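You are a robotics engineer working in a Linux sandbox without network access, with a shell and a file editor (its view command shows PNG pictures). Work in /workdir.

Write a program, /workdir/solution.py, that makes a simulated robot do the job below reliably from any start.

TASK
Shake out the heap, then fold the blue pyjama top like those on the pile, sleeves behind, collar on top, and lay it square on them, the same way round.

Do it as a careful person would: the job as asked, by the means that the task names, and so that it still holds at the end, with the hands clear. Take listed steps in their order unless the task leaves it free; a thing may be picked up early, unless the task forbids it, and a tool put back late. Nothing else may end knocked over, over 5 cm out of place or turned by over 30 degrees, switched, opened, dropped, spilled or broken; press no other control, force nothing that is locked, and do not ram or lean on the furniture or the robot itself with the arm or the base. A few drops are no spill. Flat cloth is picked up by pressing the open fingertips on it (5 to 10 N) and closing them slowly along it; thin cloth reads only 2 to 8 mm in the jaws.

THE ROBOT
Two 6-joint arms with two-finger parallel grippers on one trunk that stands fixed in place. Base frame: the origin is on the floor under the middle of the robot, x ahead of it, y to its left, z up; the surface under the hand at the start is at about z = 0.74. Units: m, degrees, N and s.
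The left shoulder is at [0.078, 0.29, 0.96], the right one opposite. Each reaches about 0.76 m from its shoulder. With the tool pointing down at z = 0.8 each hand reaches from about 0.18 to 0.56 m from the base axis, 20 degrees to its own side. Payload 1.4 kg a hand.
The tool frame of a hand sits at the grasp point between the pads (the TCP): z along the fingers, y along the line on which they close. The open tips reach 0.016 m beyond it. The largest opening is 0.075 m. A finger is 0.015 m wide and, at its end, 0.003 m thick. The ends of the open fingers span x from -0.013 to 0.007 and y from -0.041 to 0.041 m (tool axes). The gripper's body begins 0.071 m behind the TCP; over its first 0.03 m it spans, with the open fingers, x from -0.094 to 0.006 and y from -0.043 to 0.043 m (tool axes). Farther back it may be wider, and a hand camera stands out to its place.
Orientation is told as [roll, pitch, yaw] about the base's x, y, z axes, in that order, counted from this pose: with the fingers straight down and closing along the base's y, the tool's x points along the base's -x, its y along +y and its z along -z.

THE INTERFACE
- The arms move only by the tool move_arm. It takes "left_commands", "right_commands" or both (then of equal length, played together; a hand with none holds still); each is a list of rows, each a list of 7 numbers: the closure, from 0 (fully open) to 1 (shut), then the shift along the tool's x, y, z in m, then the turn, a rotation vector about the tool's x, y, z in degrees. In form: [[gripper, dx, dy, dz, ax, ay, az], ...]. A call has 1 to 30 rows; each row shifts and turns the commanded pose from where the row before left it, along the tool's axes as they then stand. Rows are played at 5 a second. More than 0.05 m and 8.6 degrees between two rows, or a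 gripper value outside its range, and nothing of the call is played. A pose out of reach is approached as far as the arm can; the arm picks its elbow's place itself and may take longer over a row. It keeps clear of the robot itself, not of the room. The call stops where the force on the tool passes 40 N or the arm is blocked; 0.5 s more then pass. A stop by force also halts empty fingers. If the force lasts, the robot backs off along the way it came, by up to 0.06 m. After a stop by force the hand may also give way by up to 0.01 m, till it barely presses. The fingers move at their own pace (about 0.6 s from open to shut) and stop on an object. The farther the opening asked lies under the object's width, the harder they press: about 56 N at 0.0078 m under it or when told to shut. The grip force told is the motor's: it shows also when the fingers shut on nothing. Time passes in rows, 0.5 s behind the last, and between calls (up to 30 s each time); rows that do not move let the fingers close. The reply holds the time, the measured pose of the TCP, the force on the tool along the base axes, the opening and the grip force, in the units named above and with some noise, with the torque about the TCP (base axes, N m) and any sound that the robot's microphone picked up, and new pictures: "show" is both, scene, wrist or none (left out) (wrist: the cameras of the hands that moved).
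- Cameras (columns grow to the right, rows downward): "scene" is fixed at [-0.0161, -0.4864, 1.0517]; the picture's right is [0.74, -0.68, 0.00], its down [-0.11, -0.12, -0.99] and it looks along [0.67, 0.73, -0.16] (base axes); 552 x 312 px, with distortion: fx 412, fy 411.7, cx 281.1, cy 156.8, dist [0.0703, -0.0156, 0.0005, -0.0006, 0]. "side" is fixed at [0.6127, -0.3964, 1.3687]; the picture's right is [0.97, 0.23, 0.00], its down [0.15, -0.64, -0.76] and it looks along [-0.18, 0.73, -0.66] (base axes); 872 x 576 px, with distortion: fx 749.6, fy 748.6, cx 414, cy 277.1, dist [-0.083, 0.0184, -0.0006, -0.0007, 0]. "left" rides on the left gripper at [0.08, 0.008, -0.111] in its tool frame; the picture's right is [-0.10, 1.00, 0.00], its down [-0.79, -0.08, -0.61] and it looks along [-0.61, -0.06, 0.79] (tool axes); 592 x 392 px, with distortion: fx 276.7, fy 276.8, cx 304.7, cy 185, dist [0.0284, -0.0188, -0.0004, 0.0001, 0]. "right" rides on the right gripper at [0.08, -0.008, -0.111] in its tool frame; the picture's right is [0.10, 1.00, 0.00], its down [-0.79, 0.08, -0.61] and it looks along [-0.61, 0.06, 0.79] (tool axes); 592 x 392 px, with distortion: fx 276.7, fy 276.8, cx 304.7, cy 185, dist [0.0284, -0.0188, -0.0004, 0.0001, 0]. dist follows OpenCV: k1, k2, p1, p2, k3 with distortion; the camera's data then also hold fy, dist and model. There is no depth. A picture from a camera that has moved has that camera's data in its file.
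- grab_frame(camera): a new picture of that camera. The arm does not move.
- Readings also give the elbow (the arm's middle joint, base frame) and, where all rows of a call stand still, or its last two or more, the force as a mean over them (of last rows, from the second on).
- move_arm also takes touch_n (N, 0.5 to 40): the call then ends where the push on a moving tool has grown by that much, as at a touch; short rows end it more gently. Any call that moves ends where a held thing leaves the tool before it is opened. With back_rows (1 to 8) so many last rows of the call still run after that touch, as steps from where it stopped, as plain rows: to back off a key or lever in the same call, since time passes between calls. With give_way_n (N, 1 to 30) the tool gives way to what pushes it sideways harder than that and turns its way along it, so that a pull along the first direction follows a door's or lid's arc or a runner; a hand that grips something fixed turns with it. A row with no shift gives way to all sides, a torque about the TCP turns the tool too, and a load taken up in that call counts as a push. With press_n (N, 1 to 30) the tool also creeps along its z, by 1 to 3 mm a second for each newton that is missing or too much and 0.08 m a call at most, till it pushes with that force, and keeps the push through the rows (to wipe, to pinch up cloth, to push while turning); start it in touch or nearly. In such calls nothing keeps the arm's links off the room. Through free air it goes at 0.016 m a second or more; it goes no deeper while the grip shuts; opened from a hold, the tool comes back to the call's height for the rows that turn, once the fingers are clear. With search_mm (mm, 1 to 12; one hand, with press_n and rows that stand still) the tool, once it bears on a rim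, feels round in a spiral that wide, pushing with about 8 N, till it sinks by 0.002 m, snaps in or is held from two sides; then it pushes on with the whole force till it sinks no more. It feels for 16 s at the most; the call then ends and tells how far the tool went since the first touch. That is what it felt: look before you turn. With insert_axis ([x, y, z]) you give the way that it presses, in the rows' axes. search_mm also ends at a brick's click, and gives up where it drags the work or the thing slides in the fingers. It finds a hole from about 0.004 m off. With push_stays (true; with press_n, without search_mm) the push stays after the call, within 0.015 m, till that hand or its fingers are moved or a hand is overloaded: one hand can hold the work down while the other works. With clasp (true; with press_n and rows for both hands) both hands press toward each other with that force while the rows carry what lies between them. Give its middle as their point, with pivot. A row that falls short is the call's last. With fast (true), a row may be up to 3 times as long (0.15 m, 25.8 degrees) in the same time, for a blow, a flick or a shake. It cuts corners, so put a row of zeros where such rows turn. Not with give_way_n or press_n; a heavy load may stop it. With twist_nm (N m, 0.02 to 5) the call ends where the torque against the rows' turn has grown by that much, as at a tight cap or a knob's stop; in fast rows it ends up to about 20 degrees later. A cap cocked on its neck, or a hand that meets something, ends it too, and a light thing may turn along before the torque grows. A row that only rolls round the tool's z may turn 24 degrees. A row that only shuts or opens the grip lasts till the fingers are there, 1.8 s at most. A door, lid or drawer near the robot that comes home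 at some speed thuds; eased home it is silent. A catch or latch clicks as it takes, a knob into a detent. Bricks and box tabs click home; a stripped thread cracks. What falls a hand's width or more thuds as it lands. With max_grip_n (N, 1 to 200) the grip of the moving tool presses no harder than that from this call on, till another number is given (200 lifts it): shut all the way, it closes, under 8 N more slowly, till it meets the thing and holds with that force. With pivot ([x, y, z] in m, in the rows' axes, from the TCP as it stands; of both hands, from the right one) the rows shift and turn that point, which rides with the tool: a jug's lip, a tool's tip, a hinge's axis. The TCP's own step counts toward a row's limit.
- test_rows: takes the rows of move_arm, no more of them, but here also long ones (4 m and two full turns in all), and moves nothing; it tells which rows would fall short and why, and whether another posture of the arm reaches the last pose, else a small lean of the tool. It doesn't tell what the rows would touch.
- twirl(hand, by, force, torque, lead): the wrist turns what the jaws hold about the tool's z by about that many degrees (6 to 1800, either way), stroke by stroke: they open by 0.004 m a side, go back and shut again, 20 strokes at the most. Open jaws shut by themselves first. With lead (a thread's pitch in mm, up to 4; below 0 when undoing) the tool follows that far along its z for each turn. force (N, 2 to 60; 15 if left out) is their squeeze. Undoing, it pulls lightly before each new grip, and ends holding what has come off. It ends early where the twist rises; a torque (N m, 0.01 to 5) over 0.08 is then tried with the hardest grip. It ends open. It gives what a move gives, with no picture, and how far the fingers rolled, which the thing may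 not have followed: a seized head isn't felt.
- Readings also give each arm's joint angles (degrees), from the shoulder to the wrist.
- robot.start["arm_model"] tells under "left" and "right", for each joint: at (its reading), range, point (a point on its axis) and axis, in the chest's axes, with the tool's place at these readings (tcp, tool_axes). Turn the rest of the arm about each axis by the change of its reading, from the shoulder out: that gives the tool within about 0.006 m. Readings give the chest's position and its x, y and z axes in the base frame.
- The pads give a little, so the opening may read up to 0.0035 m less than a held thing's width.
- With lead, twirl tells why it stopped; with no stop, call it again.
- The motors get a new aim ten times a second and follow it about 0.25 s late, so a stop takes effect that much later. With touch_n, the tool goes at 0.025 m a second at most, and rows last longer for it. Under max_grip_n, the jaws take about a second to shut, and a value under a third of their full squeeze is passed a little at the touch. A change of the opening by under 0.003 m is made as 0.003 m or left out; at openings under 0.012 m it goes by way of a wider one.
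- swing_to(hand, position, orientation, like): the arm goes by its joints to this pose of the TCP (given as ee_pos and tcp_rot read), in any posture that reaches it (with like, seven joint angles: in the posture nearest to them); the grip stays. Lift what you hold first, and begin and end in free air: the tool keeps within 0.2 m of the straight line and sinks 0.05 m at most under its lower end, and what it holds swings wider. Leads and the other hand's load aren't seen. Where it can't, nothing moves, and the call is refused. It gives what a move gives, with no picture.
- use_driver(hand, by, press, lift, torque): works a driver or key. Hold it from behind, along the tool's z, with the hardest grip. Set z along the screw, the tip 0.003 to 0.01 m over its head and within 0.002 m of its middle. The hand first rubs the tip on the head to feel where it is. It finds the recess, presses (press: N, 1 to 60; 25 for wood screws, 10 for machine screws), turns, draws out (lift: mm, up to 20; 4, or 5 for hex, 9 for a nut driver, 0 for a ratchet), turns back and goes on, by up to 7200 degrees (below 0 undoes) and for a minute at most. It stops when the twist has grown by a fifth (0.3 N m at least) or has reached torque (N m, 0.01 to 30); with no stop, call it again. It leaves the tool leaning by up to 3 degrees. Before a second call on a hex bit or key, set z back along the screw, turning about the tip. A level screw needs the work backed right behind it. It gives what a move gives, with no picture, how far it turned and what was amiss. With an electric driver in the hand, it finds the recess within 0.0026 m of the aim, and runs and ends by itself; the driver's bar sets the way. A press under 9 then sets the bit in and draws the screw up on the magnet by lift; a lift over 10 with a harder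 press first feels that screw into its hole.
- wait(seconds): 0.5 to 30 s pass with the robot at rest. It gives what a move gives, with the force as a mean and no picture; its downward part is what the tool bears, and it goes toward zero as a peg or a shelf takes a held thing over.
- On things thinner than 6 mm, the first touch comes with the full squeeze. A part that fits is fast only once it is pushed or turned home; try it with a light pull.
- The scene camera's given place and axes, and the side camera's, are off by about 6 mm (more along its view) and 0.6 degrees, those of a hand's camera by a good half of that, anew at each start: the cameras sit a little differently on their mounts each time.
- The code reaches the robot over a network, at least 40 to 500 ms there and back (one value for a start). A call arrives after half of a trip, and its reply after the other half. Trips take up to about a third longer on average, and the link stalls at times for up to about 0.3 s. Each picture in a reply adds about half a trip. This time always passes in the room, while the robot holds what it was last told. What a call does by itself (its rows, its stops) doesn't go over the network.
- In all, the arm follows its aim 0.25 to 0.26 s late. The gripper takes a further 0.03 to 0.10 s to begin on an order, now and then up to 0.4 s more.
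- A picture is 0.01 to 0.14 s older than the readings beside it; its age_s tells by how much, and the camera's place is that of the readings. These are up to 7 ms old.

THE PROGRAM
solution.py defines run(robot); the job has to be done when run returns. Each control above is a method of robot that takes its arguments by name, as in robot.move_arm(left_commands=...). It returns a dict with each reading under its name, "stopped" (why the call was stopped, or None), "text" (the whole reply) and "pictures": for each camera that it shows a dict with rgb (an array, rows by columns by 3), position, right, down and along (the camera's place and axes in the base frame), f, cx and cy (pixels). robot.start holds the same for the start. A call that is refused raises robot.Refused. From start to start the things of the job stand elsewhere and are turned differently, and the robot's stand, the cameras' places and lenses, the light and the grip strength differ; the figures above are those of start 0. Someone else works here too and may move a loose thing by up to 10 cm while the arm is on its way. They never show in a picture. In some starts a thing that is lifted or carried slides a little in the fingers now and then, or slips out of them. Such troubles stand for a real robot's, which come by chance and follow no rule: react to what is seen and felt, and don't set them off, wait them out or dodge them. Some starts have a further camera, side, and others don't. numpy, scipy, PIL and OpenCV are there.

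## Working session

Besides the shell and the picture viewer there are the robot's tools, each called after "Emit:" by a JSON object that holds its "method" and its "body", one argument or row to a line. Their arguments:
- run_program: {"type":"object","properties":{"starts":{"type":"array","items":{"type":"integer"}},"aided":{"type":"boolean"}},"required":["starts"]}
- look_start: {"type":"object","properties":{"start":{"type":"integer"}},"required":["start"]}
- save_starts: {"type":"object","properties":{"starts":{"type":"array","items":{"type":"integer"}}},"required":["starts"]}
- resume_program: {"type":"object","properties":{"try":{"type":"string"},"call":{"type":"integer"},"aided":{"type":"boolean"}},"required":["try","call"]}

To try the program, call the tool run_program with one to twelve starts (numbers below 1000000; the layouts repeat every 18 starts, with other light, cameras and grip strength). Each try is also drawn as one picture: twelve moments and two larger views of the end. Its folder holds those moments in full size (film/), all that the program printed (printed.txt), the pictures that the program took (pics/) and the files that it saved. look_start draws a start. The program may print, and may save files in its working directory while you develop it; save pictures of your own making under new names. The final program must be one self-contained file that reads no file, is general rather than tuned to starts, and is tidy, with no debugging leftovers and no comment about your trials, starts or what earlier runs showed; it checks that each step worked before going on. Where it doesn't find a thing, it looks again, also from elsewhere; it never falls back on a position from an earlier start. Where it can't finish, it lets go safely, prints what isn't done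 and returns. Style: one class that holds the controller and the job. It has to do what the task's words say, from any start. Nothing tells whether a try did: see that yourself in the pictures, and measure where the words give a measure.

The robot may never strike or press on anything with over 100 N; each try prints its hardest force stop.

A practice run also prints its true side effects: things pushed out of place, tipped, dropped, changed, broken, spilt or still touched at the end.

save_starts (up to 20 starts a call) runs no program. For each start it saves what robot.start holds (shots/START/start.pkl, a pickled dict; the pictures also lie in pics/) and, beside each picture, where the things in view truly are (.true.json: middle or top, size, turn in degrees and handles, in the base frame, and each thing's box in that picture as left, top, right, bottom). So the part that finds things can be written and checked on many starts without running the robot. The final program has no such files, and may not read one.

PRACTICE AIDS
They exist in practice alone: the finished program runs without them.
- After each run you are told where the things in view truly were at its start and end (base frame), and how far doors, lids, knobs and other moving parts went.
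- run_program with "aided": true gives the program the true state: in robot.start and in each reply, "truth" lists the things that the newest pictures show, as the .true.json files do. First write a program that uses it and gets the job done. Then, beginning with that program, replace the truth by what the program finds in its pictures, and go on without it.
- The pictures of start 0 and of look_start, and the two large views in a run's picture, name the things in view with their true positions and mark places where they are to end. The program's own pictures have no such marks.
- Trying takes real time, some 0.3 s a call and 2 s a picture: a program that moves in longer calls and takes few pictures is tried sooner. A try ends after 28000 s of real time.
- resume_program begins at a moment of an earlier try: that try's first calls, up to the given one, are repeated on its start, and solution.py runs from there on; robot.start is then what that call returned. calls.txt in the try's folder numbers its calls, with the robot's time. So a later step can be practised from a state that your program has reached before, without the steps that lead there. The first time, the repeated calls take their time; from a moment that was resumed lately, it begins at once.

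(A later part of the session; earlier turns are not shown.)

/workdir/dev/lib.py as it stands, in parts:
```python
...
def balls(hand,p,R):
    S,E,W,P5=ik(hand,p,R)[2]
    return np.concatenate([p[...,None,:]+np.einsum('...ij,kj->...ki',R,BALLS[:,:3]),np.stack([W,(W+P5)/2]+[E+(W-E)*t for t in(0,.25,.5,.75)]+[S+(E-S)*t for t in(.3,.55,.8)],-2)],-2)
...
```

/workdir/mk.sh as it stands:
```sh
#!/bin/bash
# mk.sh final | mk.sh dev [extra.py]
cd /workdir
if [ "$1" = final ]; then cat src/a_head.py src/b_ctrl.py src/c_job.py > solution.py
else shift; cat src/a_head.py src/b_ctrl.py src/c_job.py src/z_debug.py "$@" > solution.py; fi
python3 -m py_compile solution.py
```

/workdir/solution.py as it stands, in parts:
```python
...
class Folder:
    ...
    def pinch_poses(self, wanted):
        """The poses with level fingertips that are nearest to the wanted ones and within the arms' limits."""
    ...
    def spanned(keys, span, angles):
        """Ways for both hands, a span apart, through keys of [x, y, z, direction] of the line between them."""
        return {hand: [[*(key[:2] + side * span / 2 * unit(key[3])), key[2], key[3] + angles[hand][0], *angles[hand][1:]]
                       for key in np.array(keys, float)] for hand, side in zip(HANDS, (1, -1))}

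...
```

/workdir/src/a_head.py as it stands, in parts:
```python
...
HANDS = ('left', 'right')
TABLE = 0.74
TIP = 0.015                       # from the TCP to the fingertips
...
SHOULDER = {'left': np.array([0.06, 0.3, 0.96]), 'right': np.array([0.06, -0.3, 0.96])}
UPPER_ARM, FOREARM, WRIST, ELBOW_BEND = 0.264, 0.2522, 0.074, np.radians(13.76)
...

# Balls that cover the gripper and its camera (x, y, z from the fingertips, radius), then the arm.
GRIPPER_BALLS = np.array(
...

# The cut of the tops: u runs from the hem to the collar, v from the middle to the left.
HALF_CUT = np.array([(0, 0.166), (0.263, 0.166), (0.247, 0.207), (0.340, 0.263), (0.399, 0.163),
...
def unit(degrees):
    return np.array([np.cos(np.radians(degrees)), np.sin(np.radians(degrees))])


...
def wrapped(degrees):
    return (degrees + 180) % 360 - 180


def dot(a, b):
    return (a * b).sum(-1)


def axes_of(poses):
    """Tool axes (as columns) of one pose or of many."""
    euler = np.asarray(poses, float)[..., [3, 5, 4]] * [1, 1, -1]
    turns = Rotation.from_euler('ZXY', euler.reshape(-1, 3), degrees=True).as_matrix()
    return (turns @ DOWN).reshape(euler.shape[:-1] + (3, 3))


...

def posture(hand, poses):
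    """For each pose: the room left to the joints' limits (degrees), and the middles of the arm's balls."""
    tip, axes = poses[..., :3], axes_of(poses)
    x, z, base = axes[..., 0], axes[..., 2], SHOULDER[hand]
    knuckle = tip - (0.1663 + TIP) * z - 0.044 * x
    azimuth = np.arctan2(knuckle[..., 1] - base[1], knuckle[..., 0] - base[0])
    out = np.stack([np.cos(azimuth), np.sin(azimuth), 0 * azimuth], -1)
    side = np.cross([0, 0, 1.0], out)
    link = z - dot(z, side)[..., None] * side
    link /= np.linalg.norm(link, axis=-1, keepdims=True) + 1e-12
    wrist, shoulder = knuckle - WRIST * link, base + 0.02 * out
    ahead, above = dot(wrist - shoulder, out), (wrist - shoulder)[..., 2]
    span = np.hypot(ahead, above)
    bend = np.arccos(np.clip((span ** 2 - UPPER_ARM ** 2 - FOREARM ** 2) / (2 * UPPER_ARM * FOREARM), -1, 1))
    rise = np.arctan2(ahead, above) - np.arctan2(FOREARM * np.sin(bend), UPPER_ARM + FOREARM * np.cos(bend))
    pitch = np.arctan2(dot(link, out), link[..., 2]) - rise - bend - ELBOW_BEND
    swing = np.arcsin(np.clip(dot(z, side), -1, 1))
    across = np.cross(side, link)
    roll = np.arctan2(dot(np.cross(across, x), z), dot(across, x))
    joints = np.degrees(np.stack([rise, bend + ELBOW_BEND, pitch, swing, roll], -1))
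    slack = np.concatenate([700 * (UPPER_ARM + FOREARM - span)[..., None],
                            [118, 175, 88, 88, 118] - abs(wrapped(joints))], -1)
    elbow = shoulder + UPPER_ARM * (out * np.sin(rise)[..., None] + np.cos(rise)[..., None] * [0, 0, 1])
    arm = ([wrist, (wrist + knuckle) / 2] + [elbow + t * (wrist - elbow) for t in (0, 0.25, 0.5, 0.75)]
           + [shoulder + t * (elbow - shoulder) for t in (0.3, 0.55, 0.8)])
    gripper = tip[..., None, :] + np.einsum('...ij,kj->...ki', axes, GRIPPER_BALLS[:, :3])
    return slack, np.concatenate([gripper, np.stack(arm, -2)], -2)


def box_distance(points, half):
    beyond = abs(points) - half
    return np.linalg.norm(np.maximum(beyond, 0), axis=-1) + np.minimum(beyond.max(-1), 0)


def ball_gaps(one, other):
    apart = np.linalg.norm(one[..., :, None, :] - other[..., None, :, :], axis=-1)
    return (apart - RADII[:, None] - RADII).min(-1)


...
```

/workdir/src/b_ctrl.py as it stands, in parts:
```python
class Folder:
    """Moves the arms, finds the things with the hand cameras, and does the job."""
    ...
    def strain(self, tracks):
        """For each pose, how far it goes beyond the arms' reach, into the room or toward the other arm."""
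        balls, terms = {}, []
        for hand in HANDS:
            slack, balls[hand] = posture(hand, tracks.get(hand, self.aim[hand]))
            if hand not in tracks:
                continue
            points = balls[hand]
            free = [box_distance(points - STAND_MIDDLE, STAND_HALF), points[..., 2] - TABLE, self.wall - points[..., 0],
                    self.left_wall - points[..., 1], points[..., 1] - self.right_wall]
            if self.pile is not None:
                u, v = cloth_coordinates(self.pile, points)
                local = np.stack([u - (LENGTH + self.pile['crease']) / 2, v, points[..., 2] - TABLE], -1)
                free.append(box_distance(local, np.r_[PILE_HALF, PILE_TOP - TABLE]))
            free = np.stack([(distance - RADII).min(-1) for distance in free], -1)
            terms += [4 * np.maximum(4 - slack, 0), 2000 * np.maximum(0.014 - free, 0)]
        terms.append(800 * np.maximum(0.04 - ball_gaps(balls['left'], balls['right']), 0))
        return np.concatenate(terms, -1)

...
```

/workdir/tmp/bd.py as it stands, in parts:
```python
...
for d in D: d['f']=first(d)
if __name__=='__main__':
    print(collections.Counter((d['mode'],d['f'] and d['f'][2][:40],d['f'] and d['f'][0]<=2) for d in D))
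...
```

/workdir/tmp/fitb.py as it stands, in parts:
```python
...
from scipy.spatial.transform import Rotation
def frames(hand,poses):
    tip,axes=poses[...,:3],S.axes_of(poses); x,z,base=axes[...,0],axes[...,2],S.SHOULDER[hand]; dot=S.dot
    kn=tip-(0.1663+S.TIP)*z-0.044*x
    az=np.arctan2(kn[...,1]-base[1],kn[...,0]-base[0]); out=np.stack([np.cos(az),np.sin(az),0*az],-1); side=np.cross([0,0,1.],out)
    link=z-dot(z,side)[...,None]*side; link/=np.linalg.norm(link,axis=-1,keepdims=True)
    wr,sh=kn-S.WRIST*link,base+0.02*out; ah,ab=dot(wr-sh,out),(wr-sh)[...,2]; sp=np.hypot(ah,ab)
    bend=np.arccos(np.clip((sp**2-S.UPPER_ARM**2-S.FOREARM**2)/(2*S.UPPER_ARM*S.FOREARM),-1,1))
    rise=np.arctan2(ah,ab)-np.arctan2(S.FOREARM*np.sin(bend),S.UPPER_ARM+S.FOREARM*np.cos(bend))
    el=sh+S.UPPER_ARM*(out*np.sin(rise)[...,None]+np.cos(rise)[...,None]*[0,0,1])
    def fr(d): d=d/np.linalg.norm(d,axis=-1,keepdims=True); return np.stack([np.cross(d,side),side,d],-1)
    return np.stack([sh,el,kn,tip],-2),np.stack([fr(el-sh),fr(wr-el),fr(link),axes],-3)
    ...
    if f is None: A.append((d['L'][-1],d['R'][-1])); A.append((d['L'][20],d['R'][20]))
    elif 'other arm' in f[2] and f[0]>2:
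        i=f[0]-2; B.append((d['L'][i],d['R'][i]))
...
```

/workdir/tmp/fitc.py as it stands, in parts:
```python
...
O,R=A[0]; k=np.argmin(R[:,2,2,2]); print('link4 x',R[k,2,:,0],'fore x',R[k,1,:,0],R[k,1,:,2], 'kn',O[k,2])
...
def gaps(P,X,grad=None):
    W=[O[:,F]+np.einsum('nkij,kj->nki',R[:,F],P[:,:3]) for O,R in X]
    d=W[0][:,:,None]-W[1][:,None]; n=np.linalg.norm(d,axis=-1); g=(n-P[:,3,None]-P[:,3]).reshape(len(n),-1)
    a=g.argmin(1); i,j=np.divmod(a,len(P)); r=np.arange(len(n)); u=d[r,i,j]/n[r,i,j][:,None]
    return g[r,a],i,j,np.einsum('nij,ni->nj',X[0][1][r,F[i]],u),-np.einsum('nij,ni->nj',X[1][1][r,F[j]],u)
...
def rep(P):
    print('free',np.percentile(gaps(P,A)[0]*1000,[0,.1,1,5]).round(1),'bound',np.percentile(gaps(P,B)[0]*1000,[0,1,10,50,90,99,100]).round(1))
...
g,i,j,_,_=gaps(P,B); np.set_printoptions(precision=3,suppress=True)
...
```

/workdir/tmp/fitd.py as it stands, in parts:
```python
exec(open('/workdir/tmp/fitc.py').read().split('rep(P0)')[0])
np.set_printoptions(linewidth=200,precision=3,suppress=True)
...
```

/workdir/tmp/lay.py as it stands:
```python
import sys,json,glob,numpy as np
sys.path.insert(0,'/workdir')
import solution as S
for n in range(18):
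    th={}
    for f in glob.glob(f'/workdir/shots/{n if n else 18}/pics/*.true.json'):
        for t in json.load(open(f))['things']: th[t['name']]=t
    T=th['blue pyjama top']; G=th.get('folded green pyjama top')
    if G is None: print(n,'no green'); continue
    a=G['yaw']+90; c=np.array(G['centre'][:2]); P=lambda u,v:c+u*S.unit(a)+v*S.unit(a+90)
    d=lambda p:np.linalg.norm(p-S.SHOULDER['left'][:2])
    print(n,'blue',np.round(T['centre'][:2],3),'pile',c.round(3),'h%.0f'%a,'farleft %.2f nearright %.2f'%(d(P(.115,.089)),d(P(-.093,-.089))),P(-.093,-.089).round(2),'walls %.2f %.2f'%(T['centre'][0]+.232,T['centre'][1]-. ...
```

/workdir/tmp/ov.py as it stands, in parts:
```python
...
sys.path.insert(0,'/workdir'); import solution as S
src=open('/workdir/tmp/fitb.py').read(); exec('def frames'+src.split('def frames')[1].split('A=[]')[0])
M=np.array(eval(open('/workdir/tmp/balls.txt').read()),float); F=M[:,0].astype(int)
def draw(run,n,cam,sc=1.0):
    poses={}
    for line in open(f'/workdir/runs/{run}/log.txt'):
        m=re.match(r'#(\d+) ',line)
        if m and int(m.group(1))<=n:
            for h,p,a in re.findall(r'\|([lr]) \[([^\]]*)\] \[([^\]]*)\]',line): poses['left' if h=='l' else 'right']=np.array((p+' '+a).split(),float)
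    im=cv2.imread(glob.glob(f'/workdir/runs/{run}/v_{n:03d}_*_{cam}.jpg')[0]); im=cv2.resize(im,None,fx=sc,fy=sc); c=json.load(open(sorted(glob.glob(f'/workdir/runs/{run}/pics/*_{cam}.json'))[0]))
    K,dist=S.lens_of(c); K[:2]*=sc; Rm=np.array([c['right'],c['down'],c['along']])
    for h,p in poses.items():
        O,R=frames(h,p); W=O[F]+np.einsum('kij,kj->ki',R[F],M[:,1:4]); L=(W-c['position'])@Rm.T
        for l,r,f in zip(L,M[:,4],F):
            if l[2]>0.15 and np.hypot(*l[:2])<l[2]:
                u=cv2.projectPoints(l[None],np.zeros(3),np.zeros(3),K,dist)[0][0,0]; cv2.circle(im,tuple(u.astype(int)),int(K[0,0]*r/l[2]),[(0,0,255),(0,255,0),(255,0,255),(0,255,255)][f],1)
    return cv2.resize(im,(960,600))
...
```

View /workdir/tmp/a.png

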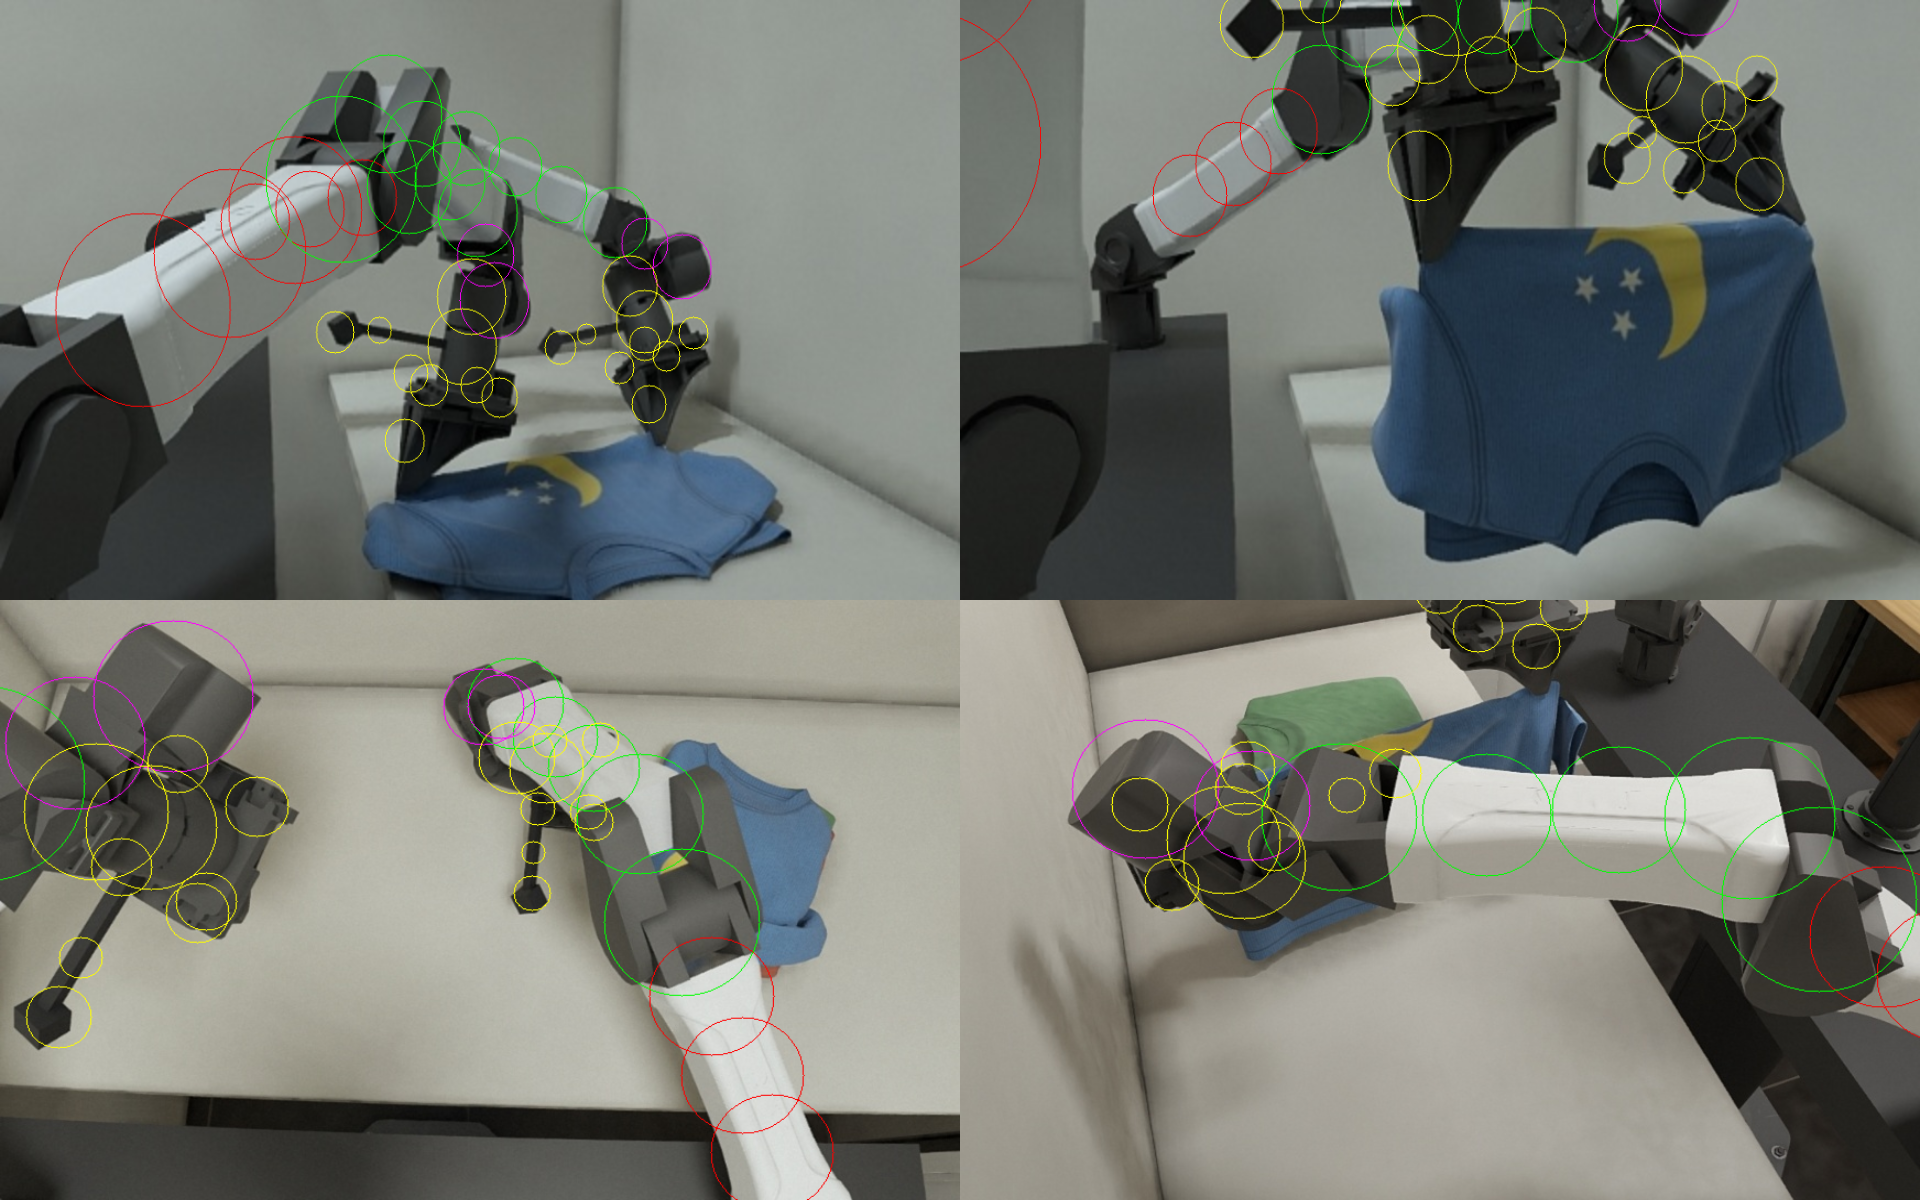

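```bash
cd /workdir && cat > tmp/fite.py <<'P'
exec(open('/workdir/tmp/fitc.py').read().split('rep(P0)')[0])
import re,glob; sys.path.insert(0,'/workdir'); import solution as S
src=open('/workdir/tmp/fitb.py').read(); exec('def frames'+src.split('def frames')[1].split('A=[]')[0])
np.set_printoptions(linewidth=200,precision=3,suppress=True)
M=np.array(eval(open('/workdir/tmp/balls.txt').read()),float); F=M[:,0].astype(int); P0=M[:,1:]
rep(P0); g,i,j,_,_=gaps(P0,B); k=np.argsort(-g)[:25]; print([(round(g[a]*1000),i[a],j[a]) for a in k])
for f in sorted(glob.glob('/workdir/runs/013*/log.txt')):
    poses={}; out=[]
    for line in open(f):
        if line[0]!='#': continue
        for h,p,a in re.findall(r'\|([lr]) \[([^\]]*)\] \[([^\]]*)\]',line): poses['left' if h=='l' else 'right']=np.array((p+' '+a).split(),float)
        X=[frames(h,poses[h][None]) for h in S.HANDS]; g,i,j,_,_=gaps(P0,X); O,R=X[0]; W=O[:,F]+np.einsum('nkij,kj->nki',R[:,F],P0[:,:3])
        if 'other arm' in line: out.append(f"M{g[0]*1000:.0f}({i[0]},{j[0]})")
        elif 'outside' in line or 'blocked;' in line: out.append(f"W{(W[0,:,0]+P0[:,3]).max():.3f}")
        elif g[0]<0.03: out.append(f"ok{g[0]*1000:.0f}({i[0]},{j[0]})")
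    print(f.split('/')[-2],*out)
P
python3 tmp/fite.py; python3 tmp/lay.py
```

```text
link4 x [ 7.11061038e-01 -7.03130287e-01  5.19719343e-06] fore x [ 0.16970599 -0.16781319  0.97110175] [ 0.69051262 -0.68281105 -0.23866586] kn [ 0.3998237 -0.0360335  0.9817817]
free [-71.5 -65.4 -56.  -46. ] bound [-33.1 -27.6 -15.8  -1.9  16.3  29.9  54.1]
[(54, np.int64(15), np.int64(4)), (38, np.int64(4), np.int64(8)), (34, np.int64(14), np.int64(7)), (34, np.int64(8), np.int64(4)), (33, np.int64(7), np.int64(14)), (30, np.int64(4), np.int64(15)), (30, np.int64(7), np.int64(14)), (29, np.int64(6), np.int64(16)), (29, np.int64(8), np.int64(4)), (26, np.int64(7), np.int64(14)), (26, np.int64(14), np.int64(7)), (25, np.int64(15), np.int64(6)), (25, np.int64(15), np.int64(7)), (25, np.int64(5), np.int64(18)), (25, np.int64(15), np.int64(6)), (25, np.int64(14), np.int64(9)), (25, np.int64(7), np.int64(14)), (24, np.int64(5), np.int64(15)), (24, np.int64(4), np.int64(8)), (23, np.int64(8), np.int64(14)), (23, np.int64(14), np.int64(13)), (22, np.int64(6), np.int64(15)), (22, np.int64(8), np.int64(14)), (22, np.int64(7), np.int64(16)), (22, np.int64(7), np.int64(14))]
013_start10 M47(8,3) M10(8,3) ok-4(8,3) M2(8,3) ok22(8,3) ok11(15,12) ok17(15,12) ok14(15,12) ok11(15,12) M1(8,2)
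013_start1002 ok27(8,3)
013_start13 W0.695 M42(3,8) M38(3,8) M42(3,8) M35(3,8) M37(3,8)
013_start14 M54(3,8) M50(3,8) M48(3,8) M53(3,8) M48(3,8) M40(3,8) M40(3,8) ok25(16,12) ok27(16,12) ok23(16,12) ok22(16,12) ok7(8,3) ok23(8,3) ok26(8,3)
013_start17
013_start19 W0.650 W0.651 W0.652 M38(12,8) W0.654 W0.651 W0.652 M32(3,8) M36(12,8) M-7(8,3) ok25(8,3) ok21(15,12) ok10(15,12) ok8(15,12) ok8(15,12)
013_start20 M41(3,8) M41(3,8) M37(3,8) M40(3,8) M31(3,8) M40(3,8)
013_start21 W0.653 W0.654 W0.650 M37(3,8) M40(3,8) M39(3,8) ok-0(8,2) ok12(8,3)
013_start23 M32(3,8) M37(3,8) M36(3,8) M8(8,3) ok27(15,12) ok5(8,3) M14(8,3) ok14(8,3) ok17(8,3)
013_start24 W0.652 W0.658 W0.657 W0.655 M38(3,8) M43(3,7) M42(3,8) ok29(15,12)
013_start7 W0.654 W0.648 W0.651 W0.648 W0.650 W0.649 ok29(16,12) ok21(16,12)
013_start9 M52(3,8) M51(3,8) M51(3,8) M51(3,8) ok29(15,12) ok28(15,12)
0 blue [0.513 0.102] pile [ 0.441 -0.406] h7 farleft 0.77 nearright 0.86 [ 0.36 -0.51] walls 0.74 -0.59
1 blue [ 0.414 -0.014] pile [ 0.366 -0.41 ] h-21 farleft 0.80 nearright 0.78 [ 0.25 -0.46] walls 0.65 -0.70
2 blue [0.463 0.007] pile [ 0.511 -0.429] h8 farleft 0.83 nearright 0.91 [ 0.43 -0.53] walls 0.70 -0.68
3 blue [0.418 0.044] pile [ 0.365 -0.395] h-7 farleft 0.76 nearright 0.80 [ 0.26 -0.47] walls 0.65 -0.65
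4 blue [ 0.451 -0.032] pile [ 0.454 -0.495] h-20 farleft 0.92 nearright 0.89 [ 0.34 -0.55] walls 0.68 -0.72
5 blue [ 0.447 -0.032] pile [ 0.446 -0.448] h4 farleft 0.82 nearright 0.89 [ 0.36 -0.54] walls 0.68 -0.72
6 blue [0.409 0.086] pile [ 0.333 -0.392] h4 farleft 0.71 nearright 0.81 [ 0.25 -0.49] walls 0.64 -0.60
7 blue [0.419 0.032] pile [ 0.349 -0.405] h9 farleft 0.71 nearright 0.83 [ 0.27 -0.51] walls 0.65 -0.66
8 blue [0.46  0.018] pile [ 0.364 -0.424] h8 farleft 0.74 nearright 0.86 [ 0.28 -0.53] walls 0.69 -0.67
9 blue [0.499 0.022] pile [ 0.49  -0.398] h3 farleft 0.81 nearright 0.86 [ 0.4  -0.49] walls 0.73 -0.67
10 blue [0.446 0.027] pile [ 0.413 -0.403] h-2 farleft 0.78 nearright 0.83 [ 0.32 -0.49] walls 0.68 -0.66
11 blue [0.506 0.033] pile [ 0.513 -0.405] h-10 farleft 0.86 nearright 0.85 [ 0.41 -0.48] walls 0.74 -0.66
12 blue [0.411 0.009] pile [ 0.338 -0.496] h-10 farleft 0.83 nearright 0.88 [ 0.23 -0.57] walls 0.64 -0.68
13 blue [0.474 0.042] pile [ 0.461 -0.388] h20 farleft 0.74 nearright 0.87 [ 0.4 -0.5] walls 0.71 -0.65
14 blue [ 0.469 -0.07 ] pile [ 0.458 -0.477] h-20 farleft 0.91 nearright 0.87 [ 0.34 -0.53] walls 0.70 -0.76
15 blue [0.463 0.074] pile [ 0.474 -0.341] h1 farleft 0.76 nearright 0.80 [ 0.38 -0.43] walls 0.70 -0.62
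16 blue [ 0.403 -0.03 ] pile [ 0.337 -0.51 ] h-12 farleft 0.85 nearright 0.89 [ 0.23 -0.58] walls 0.64 -0.72
17 blue [0.45  0.125] pile [ 0.417 -0.326] h-33 farleft 0.79 nearright 0.69 [ 0.29 -0.35] walls 0.68 -0.56
```

```bash
cd /workdir && mkdir -p old2 && cp src/*.py dev/f2.py old2/ && python3 - <<'P'
t=open('src/a_head.py').read()
a=t.index("# Balls that cover the gripper"); b=t.index("# The cut of the tops")
t=t[:a]+'''# Balls that cover an arm: the link that each rides on, its place in that link's axes, and its radius.
# The links start at the shoulder, the elbow, the knuckle (where the last two joints cross) and the fingertips.
BALLS = np.array(
    [[0, 0, 0, z, 0.04] for z in (0.09, 0.15, 0.21)]
    + [[1, 0.01, 0, 0, 0.07], [1, 0.05, 0, 0.06, 0.045], [1, 0.04, 0, 0.12, 0.035], [1, 0.02, 0, 0.18, 0.035],
       [1, 0, 0, FOREARM, 0.04], [2, 0.07, 0, 0, 0.038], [2, 0.03, 0, -0.04, 0.03],
       [3, -0.044, 0, -0.18, 0.035], [3, -0.044, 0, -0.135, 0.035], [3, -0.005, 0, -0.05, 0.02],
       [3, 0.08, 0, -0.126, 0.015], [3, 0.04, 0, -0.138, 0.008]]
    + [[3, x, y, -0.098, 0.015] for x in (-0.084, -0.004) for y in (-0.033, 0.033)])
LINKS, RADII = BALLS[:, 0].astype(int), BALLS[:, 4]

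'''+t[b:]
a=t.index("def posture("); b=t.index("def box_distance")
t=t[:a]+'''def posture(hand, poses, offset):
    """For each pose: the room left to the joints' limits (degrees), and the middles of the arm's balls."""
    tip, true_axes = poses[..., :3], axes_of(poses)
    axes = true_axes @ Rotation.from_rotvec(-offset[:3]).as_matrix()
    x, z, base = axes[..., 0], axes[..., 2], SHOULDER[hand]
    knuckle = tip - (0.1663 + TIP) * z - 0.044 * x
    out = normalised((knuckle - base) * [1, 1, 0])
    side = np.cross([0, 0, 1.0], out)
    link = normalised(z - dot(z, side)[..., None] * side)
    wrist, shoulder = knuckle - WRIST * link, base + 0.02 * out
    ahead, above = dot(wrist - shoulder, out), (wrist - shoulder)[..., 2]
    span = np.hypot(ahead, above)
    bend = np.arccos(np.clip((span ** 2 - UPPER_ARM ** 2 - FOREARM ** 2) / (2 * UPPER_ARM * FOREARM), -1, 1))
    rise = np.arctan2(ahead, above) - np.arctan2(FOREARM * np.sin(bend), UPPER_ARM + FOREARM * np.cos(bend))
    pitch = np.arctan2(dot(link, out), link[..., 2]) - rise - bend - ELBOW_BEND
    swing = np.arcsin(np.clip(dot(z, side), -1, 1))
    across = np.cross(side, link)
    roll = np.arctan2(dot(np.cross(across, x), z), dot(across, x))
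    joints = np.degrees(np.stack([rise, bend + ELBOW_BEND, pitch, swing, roll], -1))
    slack = np.concatenate([350 * (UPPER_ARM + FOREARM - span)[..., None],
                            [118, 175, 88, 88, 118] - abs(wrapped(joints))], -1)
    elbow = shoulder + UPPER_ARM * (out * np.sin(rise)[..., None] + np.cos(rise)[..., None] * [0, 0, 1])
    frames = [np.stack([np.cross(along, side), side, along], -1)
              for along in (normalised(elbow - shoulder), normalised(wrist - elbow), link)]
    frames, origins = np.stack(frames + [true_axes], -3), np.stack([shoulder, elbow, knuckle, tip], -2)
    return slack, origins[..., LINKS, :] + np.einsum('...kij,kj->...ki', frames[..., LINKS, :, :], BALLS[:, 1:4])


'''+t[b:]
t=t.replace('''def axes_of(poses):''','''def normalised(vectors):
    return vectors / (np.linalg.norm(vectors, axis=-1, keepdims=True) + 1e-12)


def axes_of(poses):''')
open('src/a_head.py','w').write(t)
t=open('src/b_ctrl.py').read()
t=t.replace("posture(hand, tracks.get(hand, self.aim[hand]))","posture(hand, tracks.get(hand, self.aim[hand]), self.offset[hand])")
t=t.replace("terms += [4 * np.maximum(4 - slack, 0), 2000 * np.maximum(0.014 - free, 0)]","terms += [4 * np.maximum(5 - slack, 0), 2000 * np.maximum(0.016 - free, 0)]")
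t=t.replace("terms.append(800 * np.maximum(0.04 - ball_gaps(balls['left'], balls['right']), 0))","terms.append(1000 * np.maximum(0.04 - ball_gaps(balls['left'], balls['right']), 0))")
open('src/b_ctrl.py','w').write(t)
P
./mk.sh final; cat > tmp/scan.py <<'P'
import sys,pickle,numpy as np; sys.path.insert(0,'/workdir'); import solution as S
from solution import *
class R: start=pickle.load(open('/workdir/shots/0/start.pkl','rb'))
b=Folder(R)
def ease(keys,firm=(0.4,0.2,0.04)):
    tr={h:np.array(keys[h],float) for h in HANDS}; n=len(tr['left']); out={h:[] for h in HANDS}
    # independent optimisation for each key (no smoothing)
    from scipy.optimize import least_squares
    w=np.tile(firm,2*n); a0=np.hstack([tr[h][:,3:] for h in HANDS]); a=a0.copy(); lam=np.full(n,0.01); w=np.tile(firm,2)
    T=lambda a:{h:np.c_[tr[h][:,:3],a[:,3*k:3*k+3]] for k,h in enumerate(HANDS)}
    res=lambda a:np.c_[b.strain(T(a)),(a-a0)*w]
    for it in range(30):
        r=res(a); J=np.stack([(res(a+0.05*e)-r)/0.05 for e in np.eye(6)],-1)
        st=-np.linalg.solve(J.transpose(0,2,1)@J+lam[:,None,None]*np.eye(6),np.einsum('nki,nk->ni',J,r)[...,None])[...,0].clip(-6,6)
        ok=(res(a+st)**2).sum(1)<(r**2).sum(1); a[ok]+=st[ok]; lam=np.where(ok,lam/3,lam*5+0.01)
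    return (res(a)**2).sum(1),b.strain(T(a)).max(1),a
def lay1(mid,h,g,tl=12,tr=0):
    keys=[[*(mid+w*unit(h)),TABLE+z,h+90] for w,z in ((0.125,0.24),(0.05,0.145),(-0.02,0.083),(-0.095,0.02),(-0.125,0.08))]
    return b.spanned(keys,2*g,{'left':(0,tl,-25),'right':(0,tr,-20)})
def pinch2(mid,h,ul=0.24,ur=0.392):
    b.pile=None; P={hd:np.r_[mid+(u-0.335)*unit(h)+0.089*unit(h+90),TABLE+0.004,h,t,0] for hd,u,t in (('left',ul,10),('right',ur,-10))}
    p=b.pinch_poses(P); return b.strain(p).max(),[(round(p[hd][3]-h),round(p[hd][4])) for hd in HANDS]
if __name__=='__main__':
  for wall in (0.64,0.69,0.74):
    b.wall=wall; b.left_wall=0.43
    for g in (0.14,0.12):
      for h in (-80,-70,-60,-50):
        best=[]
        for x in np.arange(0.34,0.47,0.02):
            for y in (-0.06,-0.03,0,0.03):
                mid=np.array([x,y]); c,s,a=ease(lay1(mid,h,g)); best.append((c.max(),s.max(),x,y,a))
        best.sort(key=lambda v:v[0])
        for c,s,x,y,a in best[:3]:
            ps,pp=pinch2(np.array([x,y]),h); print(f'wall {wall} g {g} h {h} mid {x:.2f} {y:.2f} cost {c:.0f} strain {s:.0f} | first',a[0].round(),'last',a[3].round(),f'pinch2 {ps:.0f}',pp,flush=True)
P
time python3 tmp/scan.py
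```

```text
wall 0.64 g 0.14 h -80 mid 0.36 0.03 cost 1 strain 0 | first [ 10.  13. -38.  10.   1.  -8.] last [ 10.  12. -25.  10.  -4.  -5.] pinch2 0 [(0, 26), (0, -10)]
wall 0.64 g 0.14 h -80 mid 0.36 -0.03 cost 1 strain 0 | first [ 10.  13. -46.  10.   1. -12.] last [ 10.  12. -25.  10.  -4.  -5.] pinch2 0 [(0, 26), (0, -10)]
wall 0.64 g 0.14 h -80 mid 0.36 0.00 cost 1 strain 0 | first [ 10.  13. -42.  10.   1. -10.] last [ 10.  12. -25.  10.  -4.  -5.] pinch2 0 [(0, 26), (0, -10)]
wall 0.64 g 0.14 h -70 mid 0.40 0.00 cost 1 strain 0 | first [ 20.  14. -45.  20.   1. -15.] last [ 20.  12. -25.  20.  -4.  -4.] pinch2 0 [(0, 24), (-8, -12)]
wall 0.64 g 0.14 h -70 mid 0.40 -0.03 cost 1 strain 0 | first [ 20.  13. -49.  20.   0. -20.] last [ 20.  12. -25.  20.  -4.  -4.] pinch2 0 [(0, 24), (-8, -12)]
wall 0.64 g 0.14 h -70 mid 0.40 0.03 cost 1 strain 0 | first [ 20.  15. -41.  20.   1. -10.] last [ 20.  12. -25.  20.  -4.  -4.] pinch2 0 [(0, 26), (-4, -10)]
wall 0.64 g 0.14 h -60 mid 0.40 0.00 cost 1 strain 0 | first [ 30.  14. -39.  30.   0. -20.] last [ 30.  12. -25.  30.  -3.  -3.] pinch2 0 [(0, 24), (-20, -12)]
wall 0.64 g 0.14 h -60 mid 0.40 0.03 cost 1 strain 0 | first [ 31.  16. -35.  30.   0. -19.] last [ 30.  12. -25.  30.  -3.  -3.] pinch2 0 [(0, 24), (-20, -12)]
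wall 0.64 g 0.14 h -60 mid 0.40 -0.03 cost 1 strain 0 | first [ 30.  13. -44.  30.   0. -20.] last [ 30.  12. -25.  30.  -3.  -3.] pinch2 0 [(0, 24), (-20, -12)]
wall 0.64 g 0.14 h -50 mid 0.40 0.03 cost 1 strain 0 | first [ 40.  15. -32.  40.   0. -20.] last [ 40.  12. -25.  40.  -2.  -3.] pinch2 1 [(0, 18), (-28, -18)]
wall 0.64 g 0.14 h -50 mid 0.40 0.00 cost 1 strain 0 | first [ 40.  12. -36.  40.   0. -20.] last [ 40.  12. -25.  40.  -2.  -3.] pinch2 0 [(0, 26), (-28, -10)]
wall 0.64 g 0.14 h -50 mid 0.40 -0.06 cost 1 strain 0 | first [ 40.  12. -42.  40.   0. -20.] last [ 40.  12. -25.  40.  -2.  -3.] pinch2 0 [(0, 26), (-28, -10)]
wall 0.64 g 0.12 h -80 mid 0.40 -0.06 cost 2 strain 0 | first [ 10.  11. -58.  10.   1. -16.] last [ 10.   7. -20.  10.  -2. -20.] pinch2 0 [(0, 26), (0, -10)]
wall 0.64 g 0.12 h -80 mid 0.42 -0.03 cost 2 strain 0 | first [ 10.  13. -56.  10.   1. -10.] last [ 10.   9. -23.  10.   2. -23.] pinch2 1 [(0, 28), (-8, -10)]
wall 0.64 g 0.12 h -80 mid 0.42 -0.06 cost 2 strain 0 | first [ 10.  13. -61.  10.   1. -15.] last [ 10.   9. -23.  10.   2. -23.] pinch2 0 [(0, 24), (-12, -12)]
wall 0.64 g 0.12 h -70 mid 0.42 -0.06 cost 2 strain 0 | first [ 20.  12. -55.  20.   0. -12.] last [ 20.   8. -20.  20.   0. -19.] pinch2 0 [(0, 24), (-24, -12)]
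wall 0.64 g 0.12 h -70 mid 0.42 0.03 cost 3 strain 0 | first [ 20.  15. -45.  21.   6.  -7.] last [ 20.   8. -18.  20.   1. -18.] pinch2 3 [(0, 10), (-20, -36)]
wall 0.64 g 0.12 h -70 mid 0.42 -0.03 cost 3 strain 0 | first [ 20.  13. -52.  21.   6. -18.] last [ 20.   8. -20.  20.   0. -19.] pinch2 0 [(0, 14), (-24, -20)]
wall 0.64 g 0.12 h -60 mid 0.44 -0.06 cost 9 strain 0 | first [ 32.  19. -50.  32.  10. -47.] last [ 30.  10. -22.  30.   3. -23.] pinch2 0 [(0, 30), (40, 22)]
wall 0.64 g 0.12 h -60 mid 0.44 -0.03 cost 10 strain 0 | first [ 32.  20. -48.  32.  10. -42.] last [ 30.  10. -23.  30.   3. -22.] pinch2 0 [(0, 30), (40, 24)]
wall 0.64 g 0.12 h -60 mid 0.44 0.00 cost 12 strain 0 | first [ 32.  23. -42.  32.  11. -36.] last [ 30.   9. -23.  30.   2. -23.] pinch2 1 [(0, 30), (40, 28)]
wall 0.64 g 0.12 h -50 mid 0.40 -0.03 cost 3 strain 0 | first [ 39.   8. -39.  41.   3. -29.] last [ 39.   6. -24.  41.   2.  -2.] pinch2 0 [(0, 26), (-28, -10)]
wall 0.64 g 0.12 h -50 mid 0.42 0.00 cost 5 strain 0 | first [ 41.  13. -38.  41.   6. -36.] last [ 41.  10. -22.  45.   3. -14.] pinch2 0 [(0, 30), (40, 24)]
wall 0.64 g 0.12 h -50 mid 0.42 0.03 cost 5 strain 0 | first [ 40.  14. -37.  41.  10. -14.] last [ 41.  10. -16.  43.   3. -13.] pinch2 14 [(0, 18), (-36, -18)]
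wall 0.69 g 0.14 h -80 mid 0.36 0.03 cost 1 strain 0 | first [ 10.  13. -38.  10.   1.  -8.] last [ 10.  12. -25.  10.  -4.  -5.] pinch2 0 [(0, 26), (0, -10)]
wall 0.69 g 0.14 h -80 mid 0.36 -0.03 cost 1 strain 0 | first [ 10.  13. -46.  10.   1. -12.] last [ 10.  12. -25.  10.  -4.  -5.] pinch2 0 [(0, 26), (0, -10)]
wall 0.69 g 0.14 h -80 mid 0.36 0.00 cost 1 strain 0 | first [ 10.  13. -42.  10.   1. -10.] last [ 10.  12. -25.  10.  -4.  -5.] pinch2 0 [(0, 26), (0, -10)]
wall 0.69 g 0.14 h -70 mid 0.40 0.00 cost 1 strain 0 | first [ 20.  12. -46.  20.   1. -15.] last [ 20.  12. -25.  20.  -4.  -4.] pinch2 0 [(0, 26), (0, -10)]
wall 0.69 g 0.14 h -70 mid 0.40 0.03 cost 1 strain 0 | first [ 20.  13. -43.  20.   1. -10.] last [ 20.  12. -25.  20.  -4.  -4.] pinch2 0 [(0, 24), (-4, -12)]
wall 0.69 g 0.14 h -70 mid 0.40 -0.03 cost 1 strain 0 | first [ 20.  13. -49.  20.   0. -20.] last [ 20.  12. -25.  20.  -4.  -4.] pinch2 0 [(0, 26), (0, -10)]
wall 0.69 g 0.14 h -60 mid 0.42 0.03 cost 1 strain 0 | first [ 30.  13. -42.  30.   1. -18.] last [ 30.  12. -25.  30.  -1.  -8.] pinch2 0 [(0, 10), (-20, -26)]
wall 0.69 g 0.14 h -60 mid 0.42 0.00 cost 1 strain 0 | first [ 30.  12. -45.  30.   0. -20.] last [ 30.  12. -25.  30.  -3. -12.] pinch2 0 [(0, 10), (-16, -30)]
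wall 0.69 g 0.14 h -60 mid 0.42 -0.03 cost 1 strain 0 | first [ 30.  13. -48.  30.   0. -20.] last [ 30.  12. -25.  30.  -1.  -8.] pinch2 0 [(0, 22), (-16, -14)]
wall 0.69 g 0.14 h -50 mid 0.42 0.03 cost 0 strain 0 | first [ 40.  12. -37.  40.   0. -20.] last [ 40.  12. -25.  40.  -1. -10.] pinch2 0 [(0, 12), (-32, -28)]
wall 0.69 g 0.14 h -50 mid 0.42 0.00 cost 0 strain 0 | first [ 40.  12. -40.  40.   0. -20.] last [ 40.  12. -25.  40.  -1. -10.] pinch2 0 [(0, 12), (-28, -28)]
wall 0.69 g 0.14 h -50 mid 0.44 0.03 cost 0 strain 0 | first [ 40.  12. -41.  40.   0. -20.] last [ 40.  12. -25.  40.  -0. -19.] pinch2 0 [(0, 10), (-36, -34)]
wall 0.69 g 0.12 h -80 mid 0.42 -0.03 cost 2 strain 0 | first [ 10.  13. -56.  10.   1. -11.] last [ 10.   9. -23.  10.   2. -23.] pinch2 0 [(0, 26), (0, -10)]
wall 0.69 g 0.12 h -80 mid 0.40 -0.06 cost 2 strain 0 | first [ 10.  11. -58.  10.   1. -16.] last [ 10.   7. -20.  10.  -2. -20.] pinch2 0 [(0, 26), (0, -10)]
wall 0.69 g 0.12 h -80 mid 0.42 -0.06 cost 2 strain 0 | first [ 10.  13. -60.  10.   1. -15.] last [ 10.   9. -23.  10.   2. -23.] pinch2 0 [(0, 26), (0, -10)]
wall 0.69 g 0.12 h -70 mid 0.42 -0.03 cost 2 strain 0 | first [ 19.  10. -54.  20.   1. -15.] last [ 20.   8. -20.  20.   0. -19.] pinch2 0 [(0, 26), (-4, -10)]
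wall 0.69 g 0.12 h -70 mid 0.42 -0.06 cost 2 strain 0 | first [ 20.  11. -56.  20.   1. -16.] last [ 20.   8. -20.  20.   0. -19.] pinch2 0 [(0, 26), (0, -10)]
wall 0.69 g 0.12 h -70 mid 0.42 0.03 cost 2 strain 0 | first [ 20.  10. -47.  20.   4. -14.] last [ 20.   8. -18.  20.   1. -18.] pinch2 0 [(0, 10), (-8, -24)]
wall 0.69 g 0.12 h -60 mid 0.44 0.00 cost 2 strain 0 | first [ 29.   9. -50.  30.   2. -14.] last [ 30.   9. -23.  30.   2. -23.] pinch2 0 [(0, 12), (-24, -26)]
wall 0.69 g 0.12 h -60 mid 0.44 -0.06 cost 2 strain 0 | first [ 29.  10. -55.  30.   2. -19.] last [ 30.  10. -22.  30.   3. -23.] pinch2 0 [(0, 18), (-20, -18)]
wall 0.69 g 0.12 h -60 mid 0.46 -0.06 cost 2 strain 0 | first [ 30.  11. -60.  30.   1. -20.] last [ 30.   9. -22.  30.   3. -23.] pinch2 1 [(0, 16), (-28, -20)]
wall 0.69 g 0.12 h -50 mid 0.44 -0.06 cost 2 strain 0 | first [ 39.  10. -49.  40.   2. -13.] last [ 40.  11. -23.  41.   4. -22.] pinch2 0 [(0, 18), (-32, -18)]
wall 0.69 g 0.12 h -50 mid 0.44 0.03 cost 2 strain 0 | first [ 39.   8. -43.  40.   3. -14.] last [ 40.   7. -19.  41.   2. -25.] pinch2 0 [(0, 10), (-36, -34)]
wall 0.69 g 0.12 h -50 mid 0.46 0.00 cost 2 strain 0 | first [ 39.   9. -49.  40.   2. -17.] last [ 40.  11. -23.  41.   4. -22.] pinch2 0 [(0, 10), (-40, -32)]
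wall 0.74 g 0.14 h -80 mid 0.36 0.03 cost 1 strain 0 | first [ 10.  13. -38.  10.   1.  -8.] last [ 10.  12. -25.  10.  -4.  -5.] pinch2 0 [(0, 26), (0, -10)]
wall 0.74 g 0.14 h -80 mid 0.36 -0.03 cost 1 strain 0 | first [ 10.  13. -46.  10.   1. -12.] last [ 10.  12. -25.  10.  -4.  -5.] pinch2 0 [(0, 26), (0, -10)]
wall 0.74 g 0.14 h -80 mid 0.36 0.00 cost 1 strain 0 | first [ 10.  13. -42.  10.   1. -10.] last [ 10.  12. -25.  10.  -4.  -5.] pinch2 0 [(0, 26), (0, -10)]
wall 0.74 g 0.14 h -70 mid 0.40 0.00 cost 1 strain 0 | first [ 20.  12. -46.  20.   1. -15.] last [ 20.  12. -25.  20.  -4.  -4.] pinch2 0 [(0, 26), (0, -10)]
wall 0.74 g 0.14 h -70 mid 0.40 0.03 cost 1 strain 0 | first [ 20.  13. -43.  20.   1. -10.] last [ 20.  12. -25.  20.  -4.  -4.] pinch2 0 [(0, 24), (-4, -12)]
wall 0.74 g 0.14 h -70 mid 0.40 -0.03 cost 1 strain 0 | first [ 20.  13. -49.  20.   0. -20.] last [ 20.  12. -25.  20.  -4.  -4.] pinch2 0 [(0, 26), (0, -10)]
wall 0.74 g 0.14 h -60 mid 0.42 0.03 cost 1 strain 0 | first [ 30.  13. -42.  30.   1. -18.] last [ 30.  12. -25.  30.  -1.  -8.] pinch2 0 [(0, 10), (-20, -26)]
wall 0.74 g 0.14 h -60 mid 0.42 0.00 cost 1 strain 0 | first [ 30.  12. -45.  30.   0. -20.] last [ 30.  12. -25.  30.  -3. -12.] pinch2 0 [(0, 10), (-16, -30)]
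wall 0.74 g 0.14 h -60 mid 0.42 -0.03 cost 1 strain 0 | first [ 30.  13. -48.  30.   0. -20.] last [ 30.  12. -25.  30.  -1.  -8.] pinch2 0 [(0, 22), (-16, -14)]
wall 0.74 g 0.14 h -50 mid 0.42 0.03 cost 0 strain 0 | first [ 40.  12. -37.  40.   0. -20.] last [ 40.  12. -25.  40.  -1. -10.] pinch2 0 [(0, 12), (-32, -28)]
wall 0.74 g 0.14 h -50 mid 0.42 0.00 cost 0 strain 0 | first [ 40.  12. -40.  40.   0. -20.] last [ 40.  12. -25.  40.  -1. -10.] pinch2 0 [(0, 12), (-28, -28)]
wall 0.74 g 0.14 h -50 mid 0.44 0.03 cost 0 strain 0 | first [ 40.  12. -41.  40.   0. -20.] last [ 40.  12. -25.  40.  -0. -19.] pinch2 0 [(0, 10), (-36, -34)]
wall 0.74 g 0.12 h -80 mid 0.42 -0.03 cost 2 strain 0 | first [ 10.  13. -56.  10.   1. -11.] last [ 10.   9. -23.  10.   2. -23.] pinch2 0 [(0, 26), (0, -10)]
wall 0.74 g 0.12 h -80 mid 0.40 -0.06 cost 2 strain 0 | first [ 10.  11. -58.  10.   1. -16.] last [ 10.   7. -20.  10.  -2. -20.] pinch2 0 [(0, 26), (0, -10)]
wall 0.74 g 0.12 h -80 mid 0.42 -0.06 cost 2 strain 0 | first [ 10.  13. -60.  10.   1. -15.] last [ 10.   9. -23.  10.   2. -23.] pinch2 0 [(0, 26), (0, -10)]
wall 0.74 g 0.12 h -70 mid 0.42 -0.03 cost 2 strain 0 | first [ 19.  10. -54.  20.   1. -15.] last [ 20.   8. -20.  20.   0. -19.] pinch2 0 [(0, 26), (-4, -10)]
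wall 0.74 g 0.12 h -70 mid 0.42 -0.06 cost 2 strain 0 | first [ 20.  11. -56.  20.   1. -16.] last [ 20.   8. -20.  20.   0. -19.] pinch2 0 [(0, 26), (0, -10)]
wall 0.74 g 0.12 h -70 mid 0.42 0.03 cost 2 strain 0 | first [ 20.  10. -47.  20.   4. -14.] last [ 20.   8. -18.  20.   1. -18.] pinch2 0 [(0, 10), (-8, -24)]
wall 0.74 g 0.12 h -60 mid 0.44 0.00 cost 2 strain 0 | first [ 29.   9. -50.  30.   2. -14.] last [ 30.   9. -23.  30.   2. -23.] pinch2 0 [(0, 12), (-24, -26)]
wall 0.74 g 0.12 h -60 mid 0.46 -0.03 cost 2 strain 0 | first [ 30.  11. -55.  30.   1. -14.] last [ 30.  10. -22.  30.   3. -23.] pinch2 0 [(0, 12), (-28, -28)]
wall 0.74 g 0.12 h -60 mid 0.46 0.00 cost 2 strain 0 | first [ 30.  10. -53.  30.   3. -16.] last [ 30.  10. -23.  30.   3. -23.] pinch2 0 [(0, 10), (-28, -34)]
wall 0.74 g 0.12 h -50 mid 0.46 -0.06 cost 1 strain 0 | first [ 40.  11. -53.  40.   1. -11.] last [ 40.  11. -24.  41.   5. -21.] pinch2 0 [(0, 12), (-36, -32)]
wall 0.74 g 0.12 h -50 mid 0.46 -0.03 cost 1 strain 0 | first [ 39.  10. -50.  40.   2. -14.] last [ 40.  11. -23.  41.   4. -22.] pinch2 3 [(0, 10), (-36, -38)]
wall 0.74 g 0.12 h -50 mid 0.44 -0.06 cost 2 strain 0 | first [ 39.  10. -49.  40.   2. -13.] last [ 40.  11. -23.  41.   4. -22.] pinch2 0 [(0, 18), (-32, -18)]
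real	1m44.894s
user	1m43.305s
sys	0m1.692s
```

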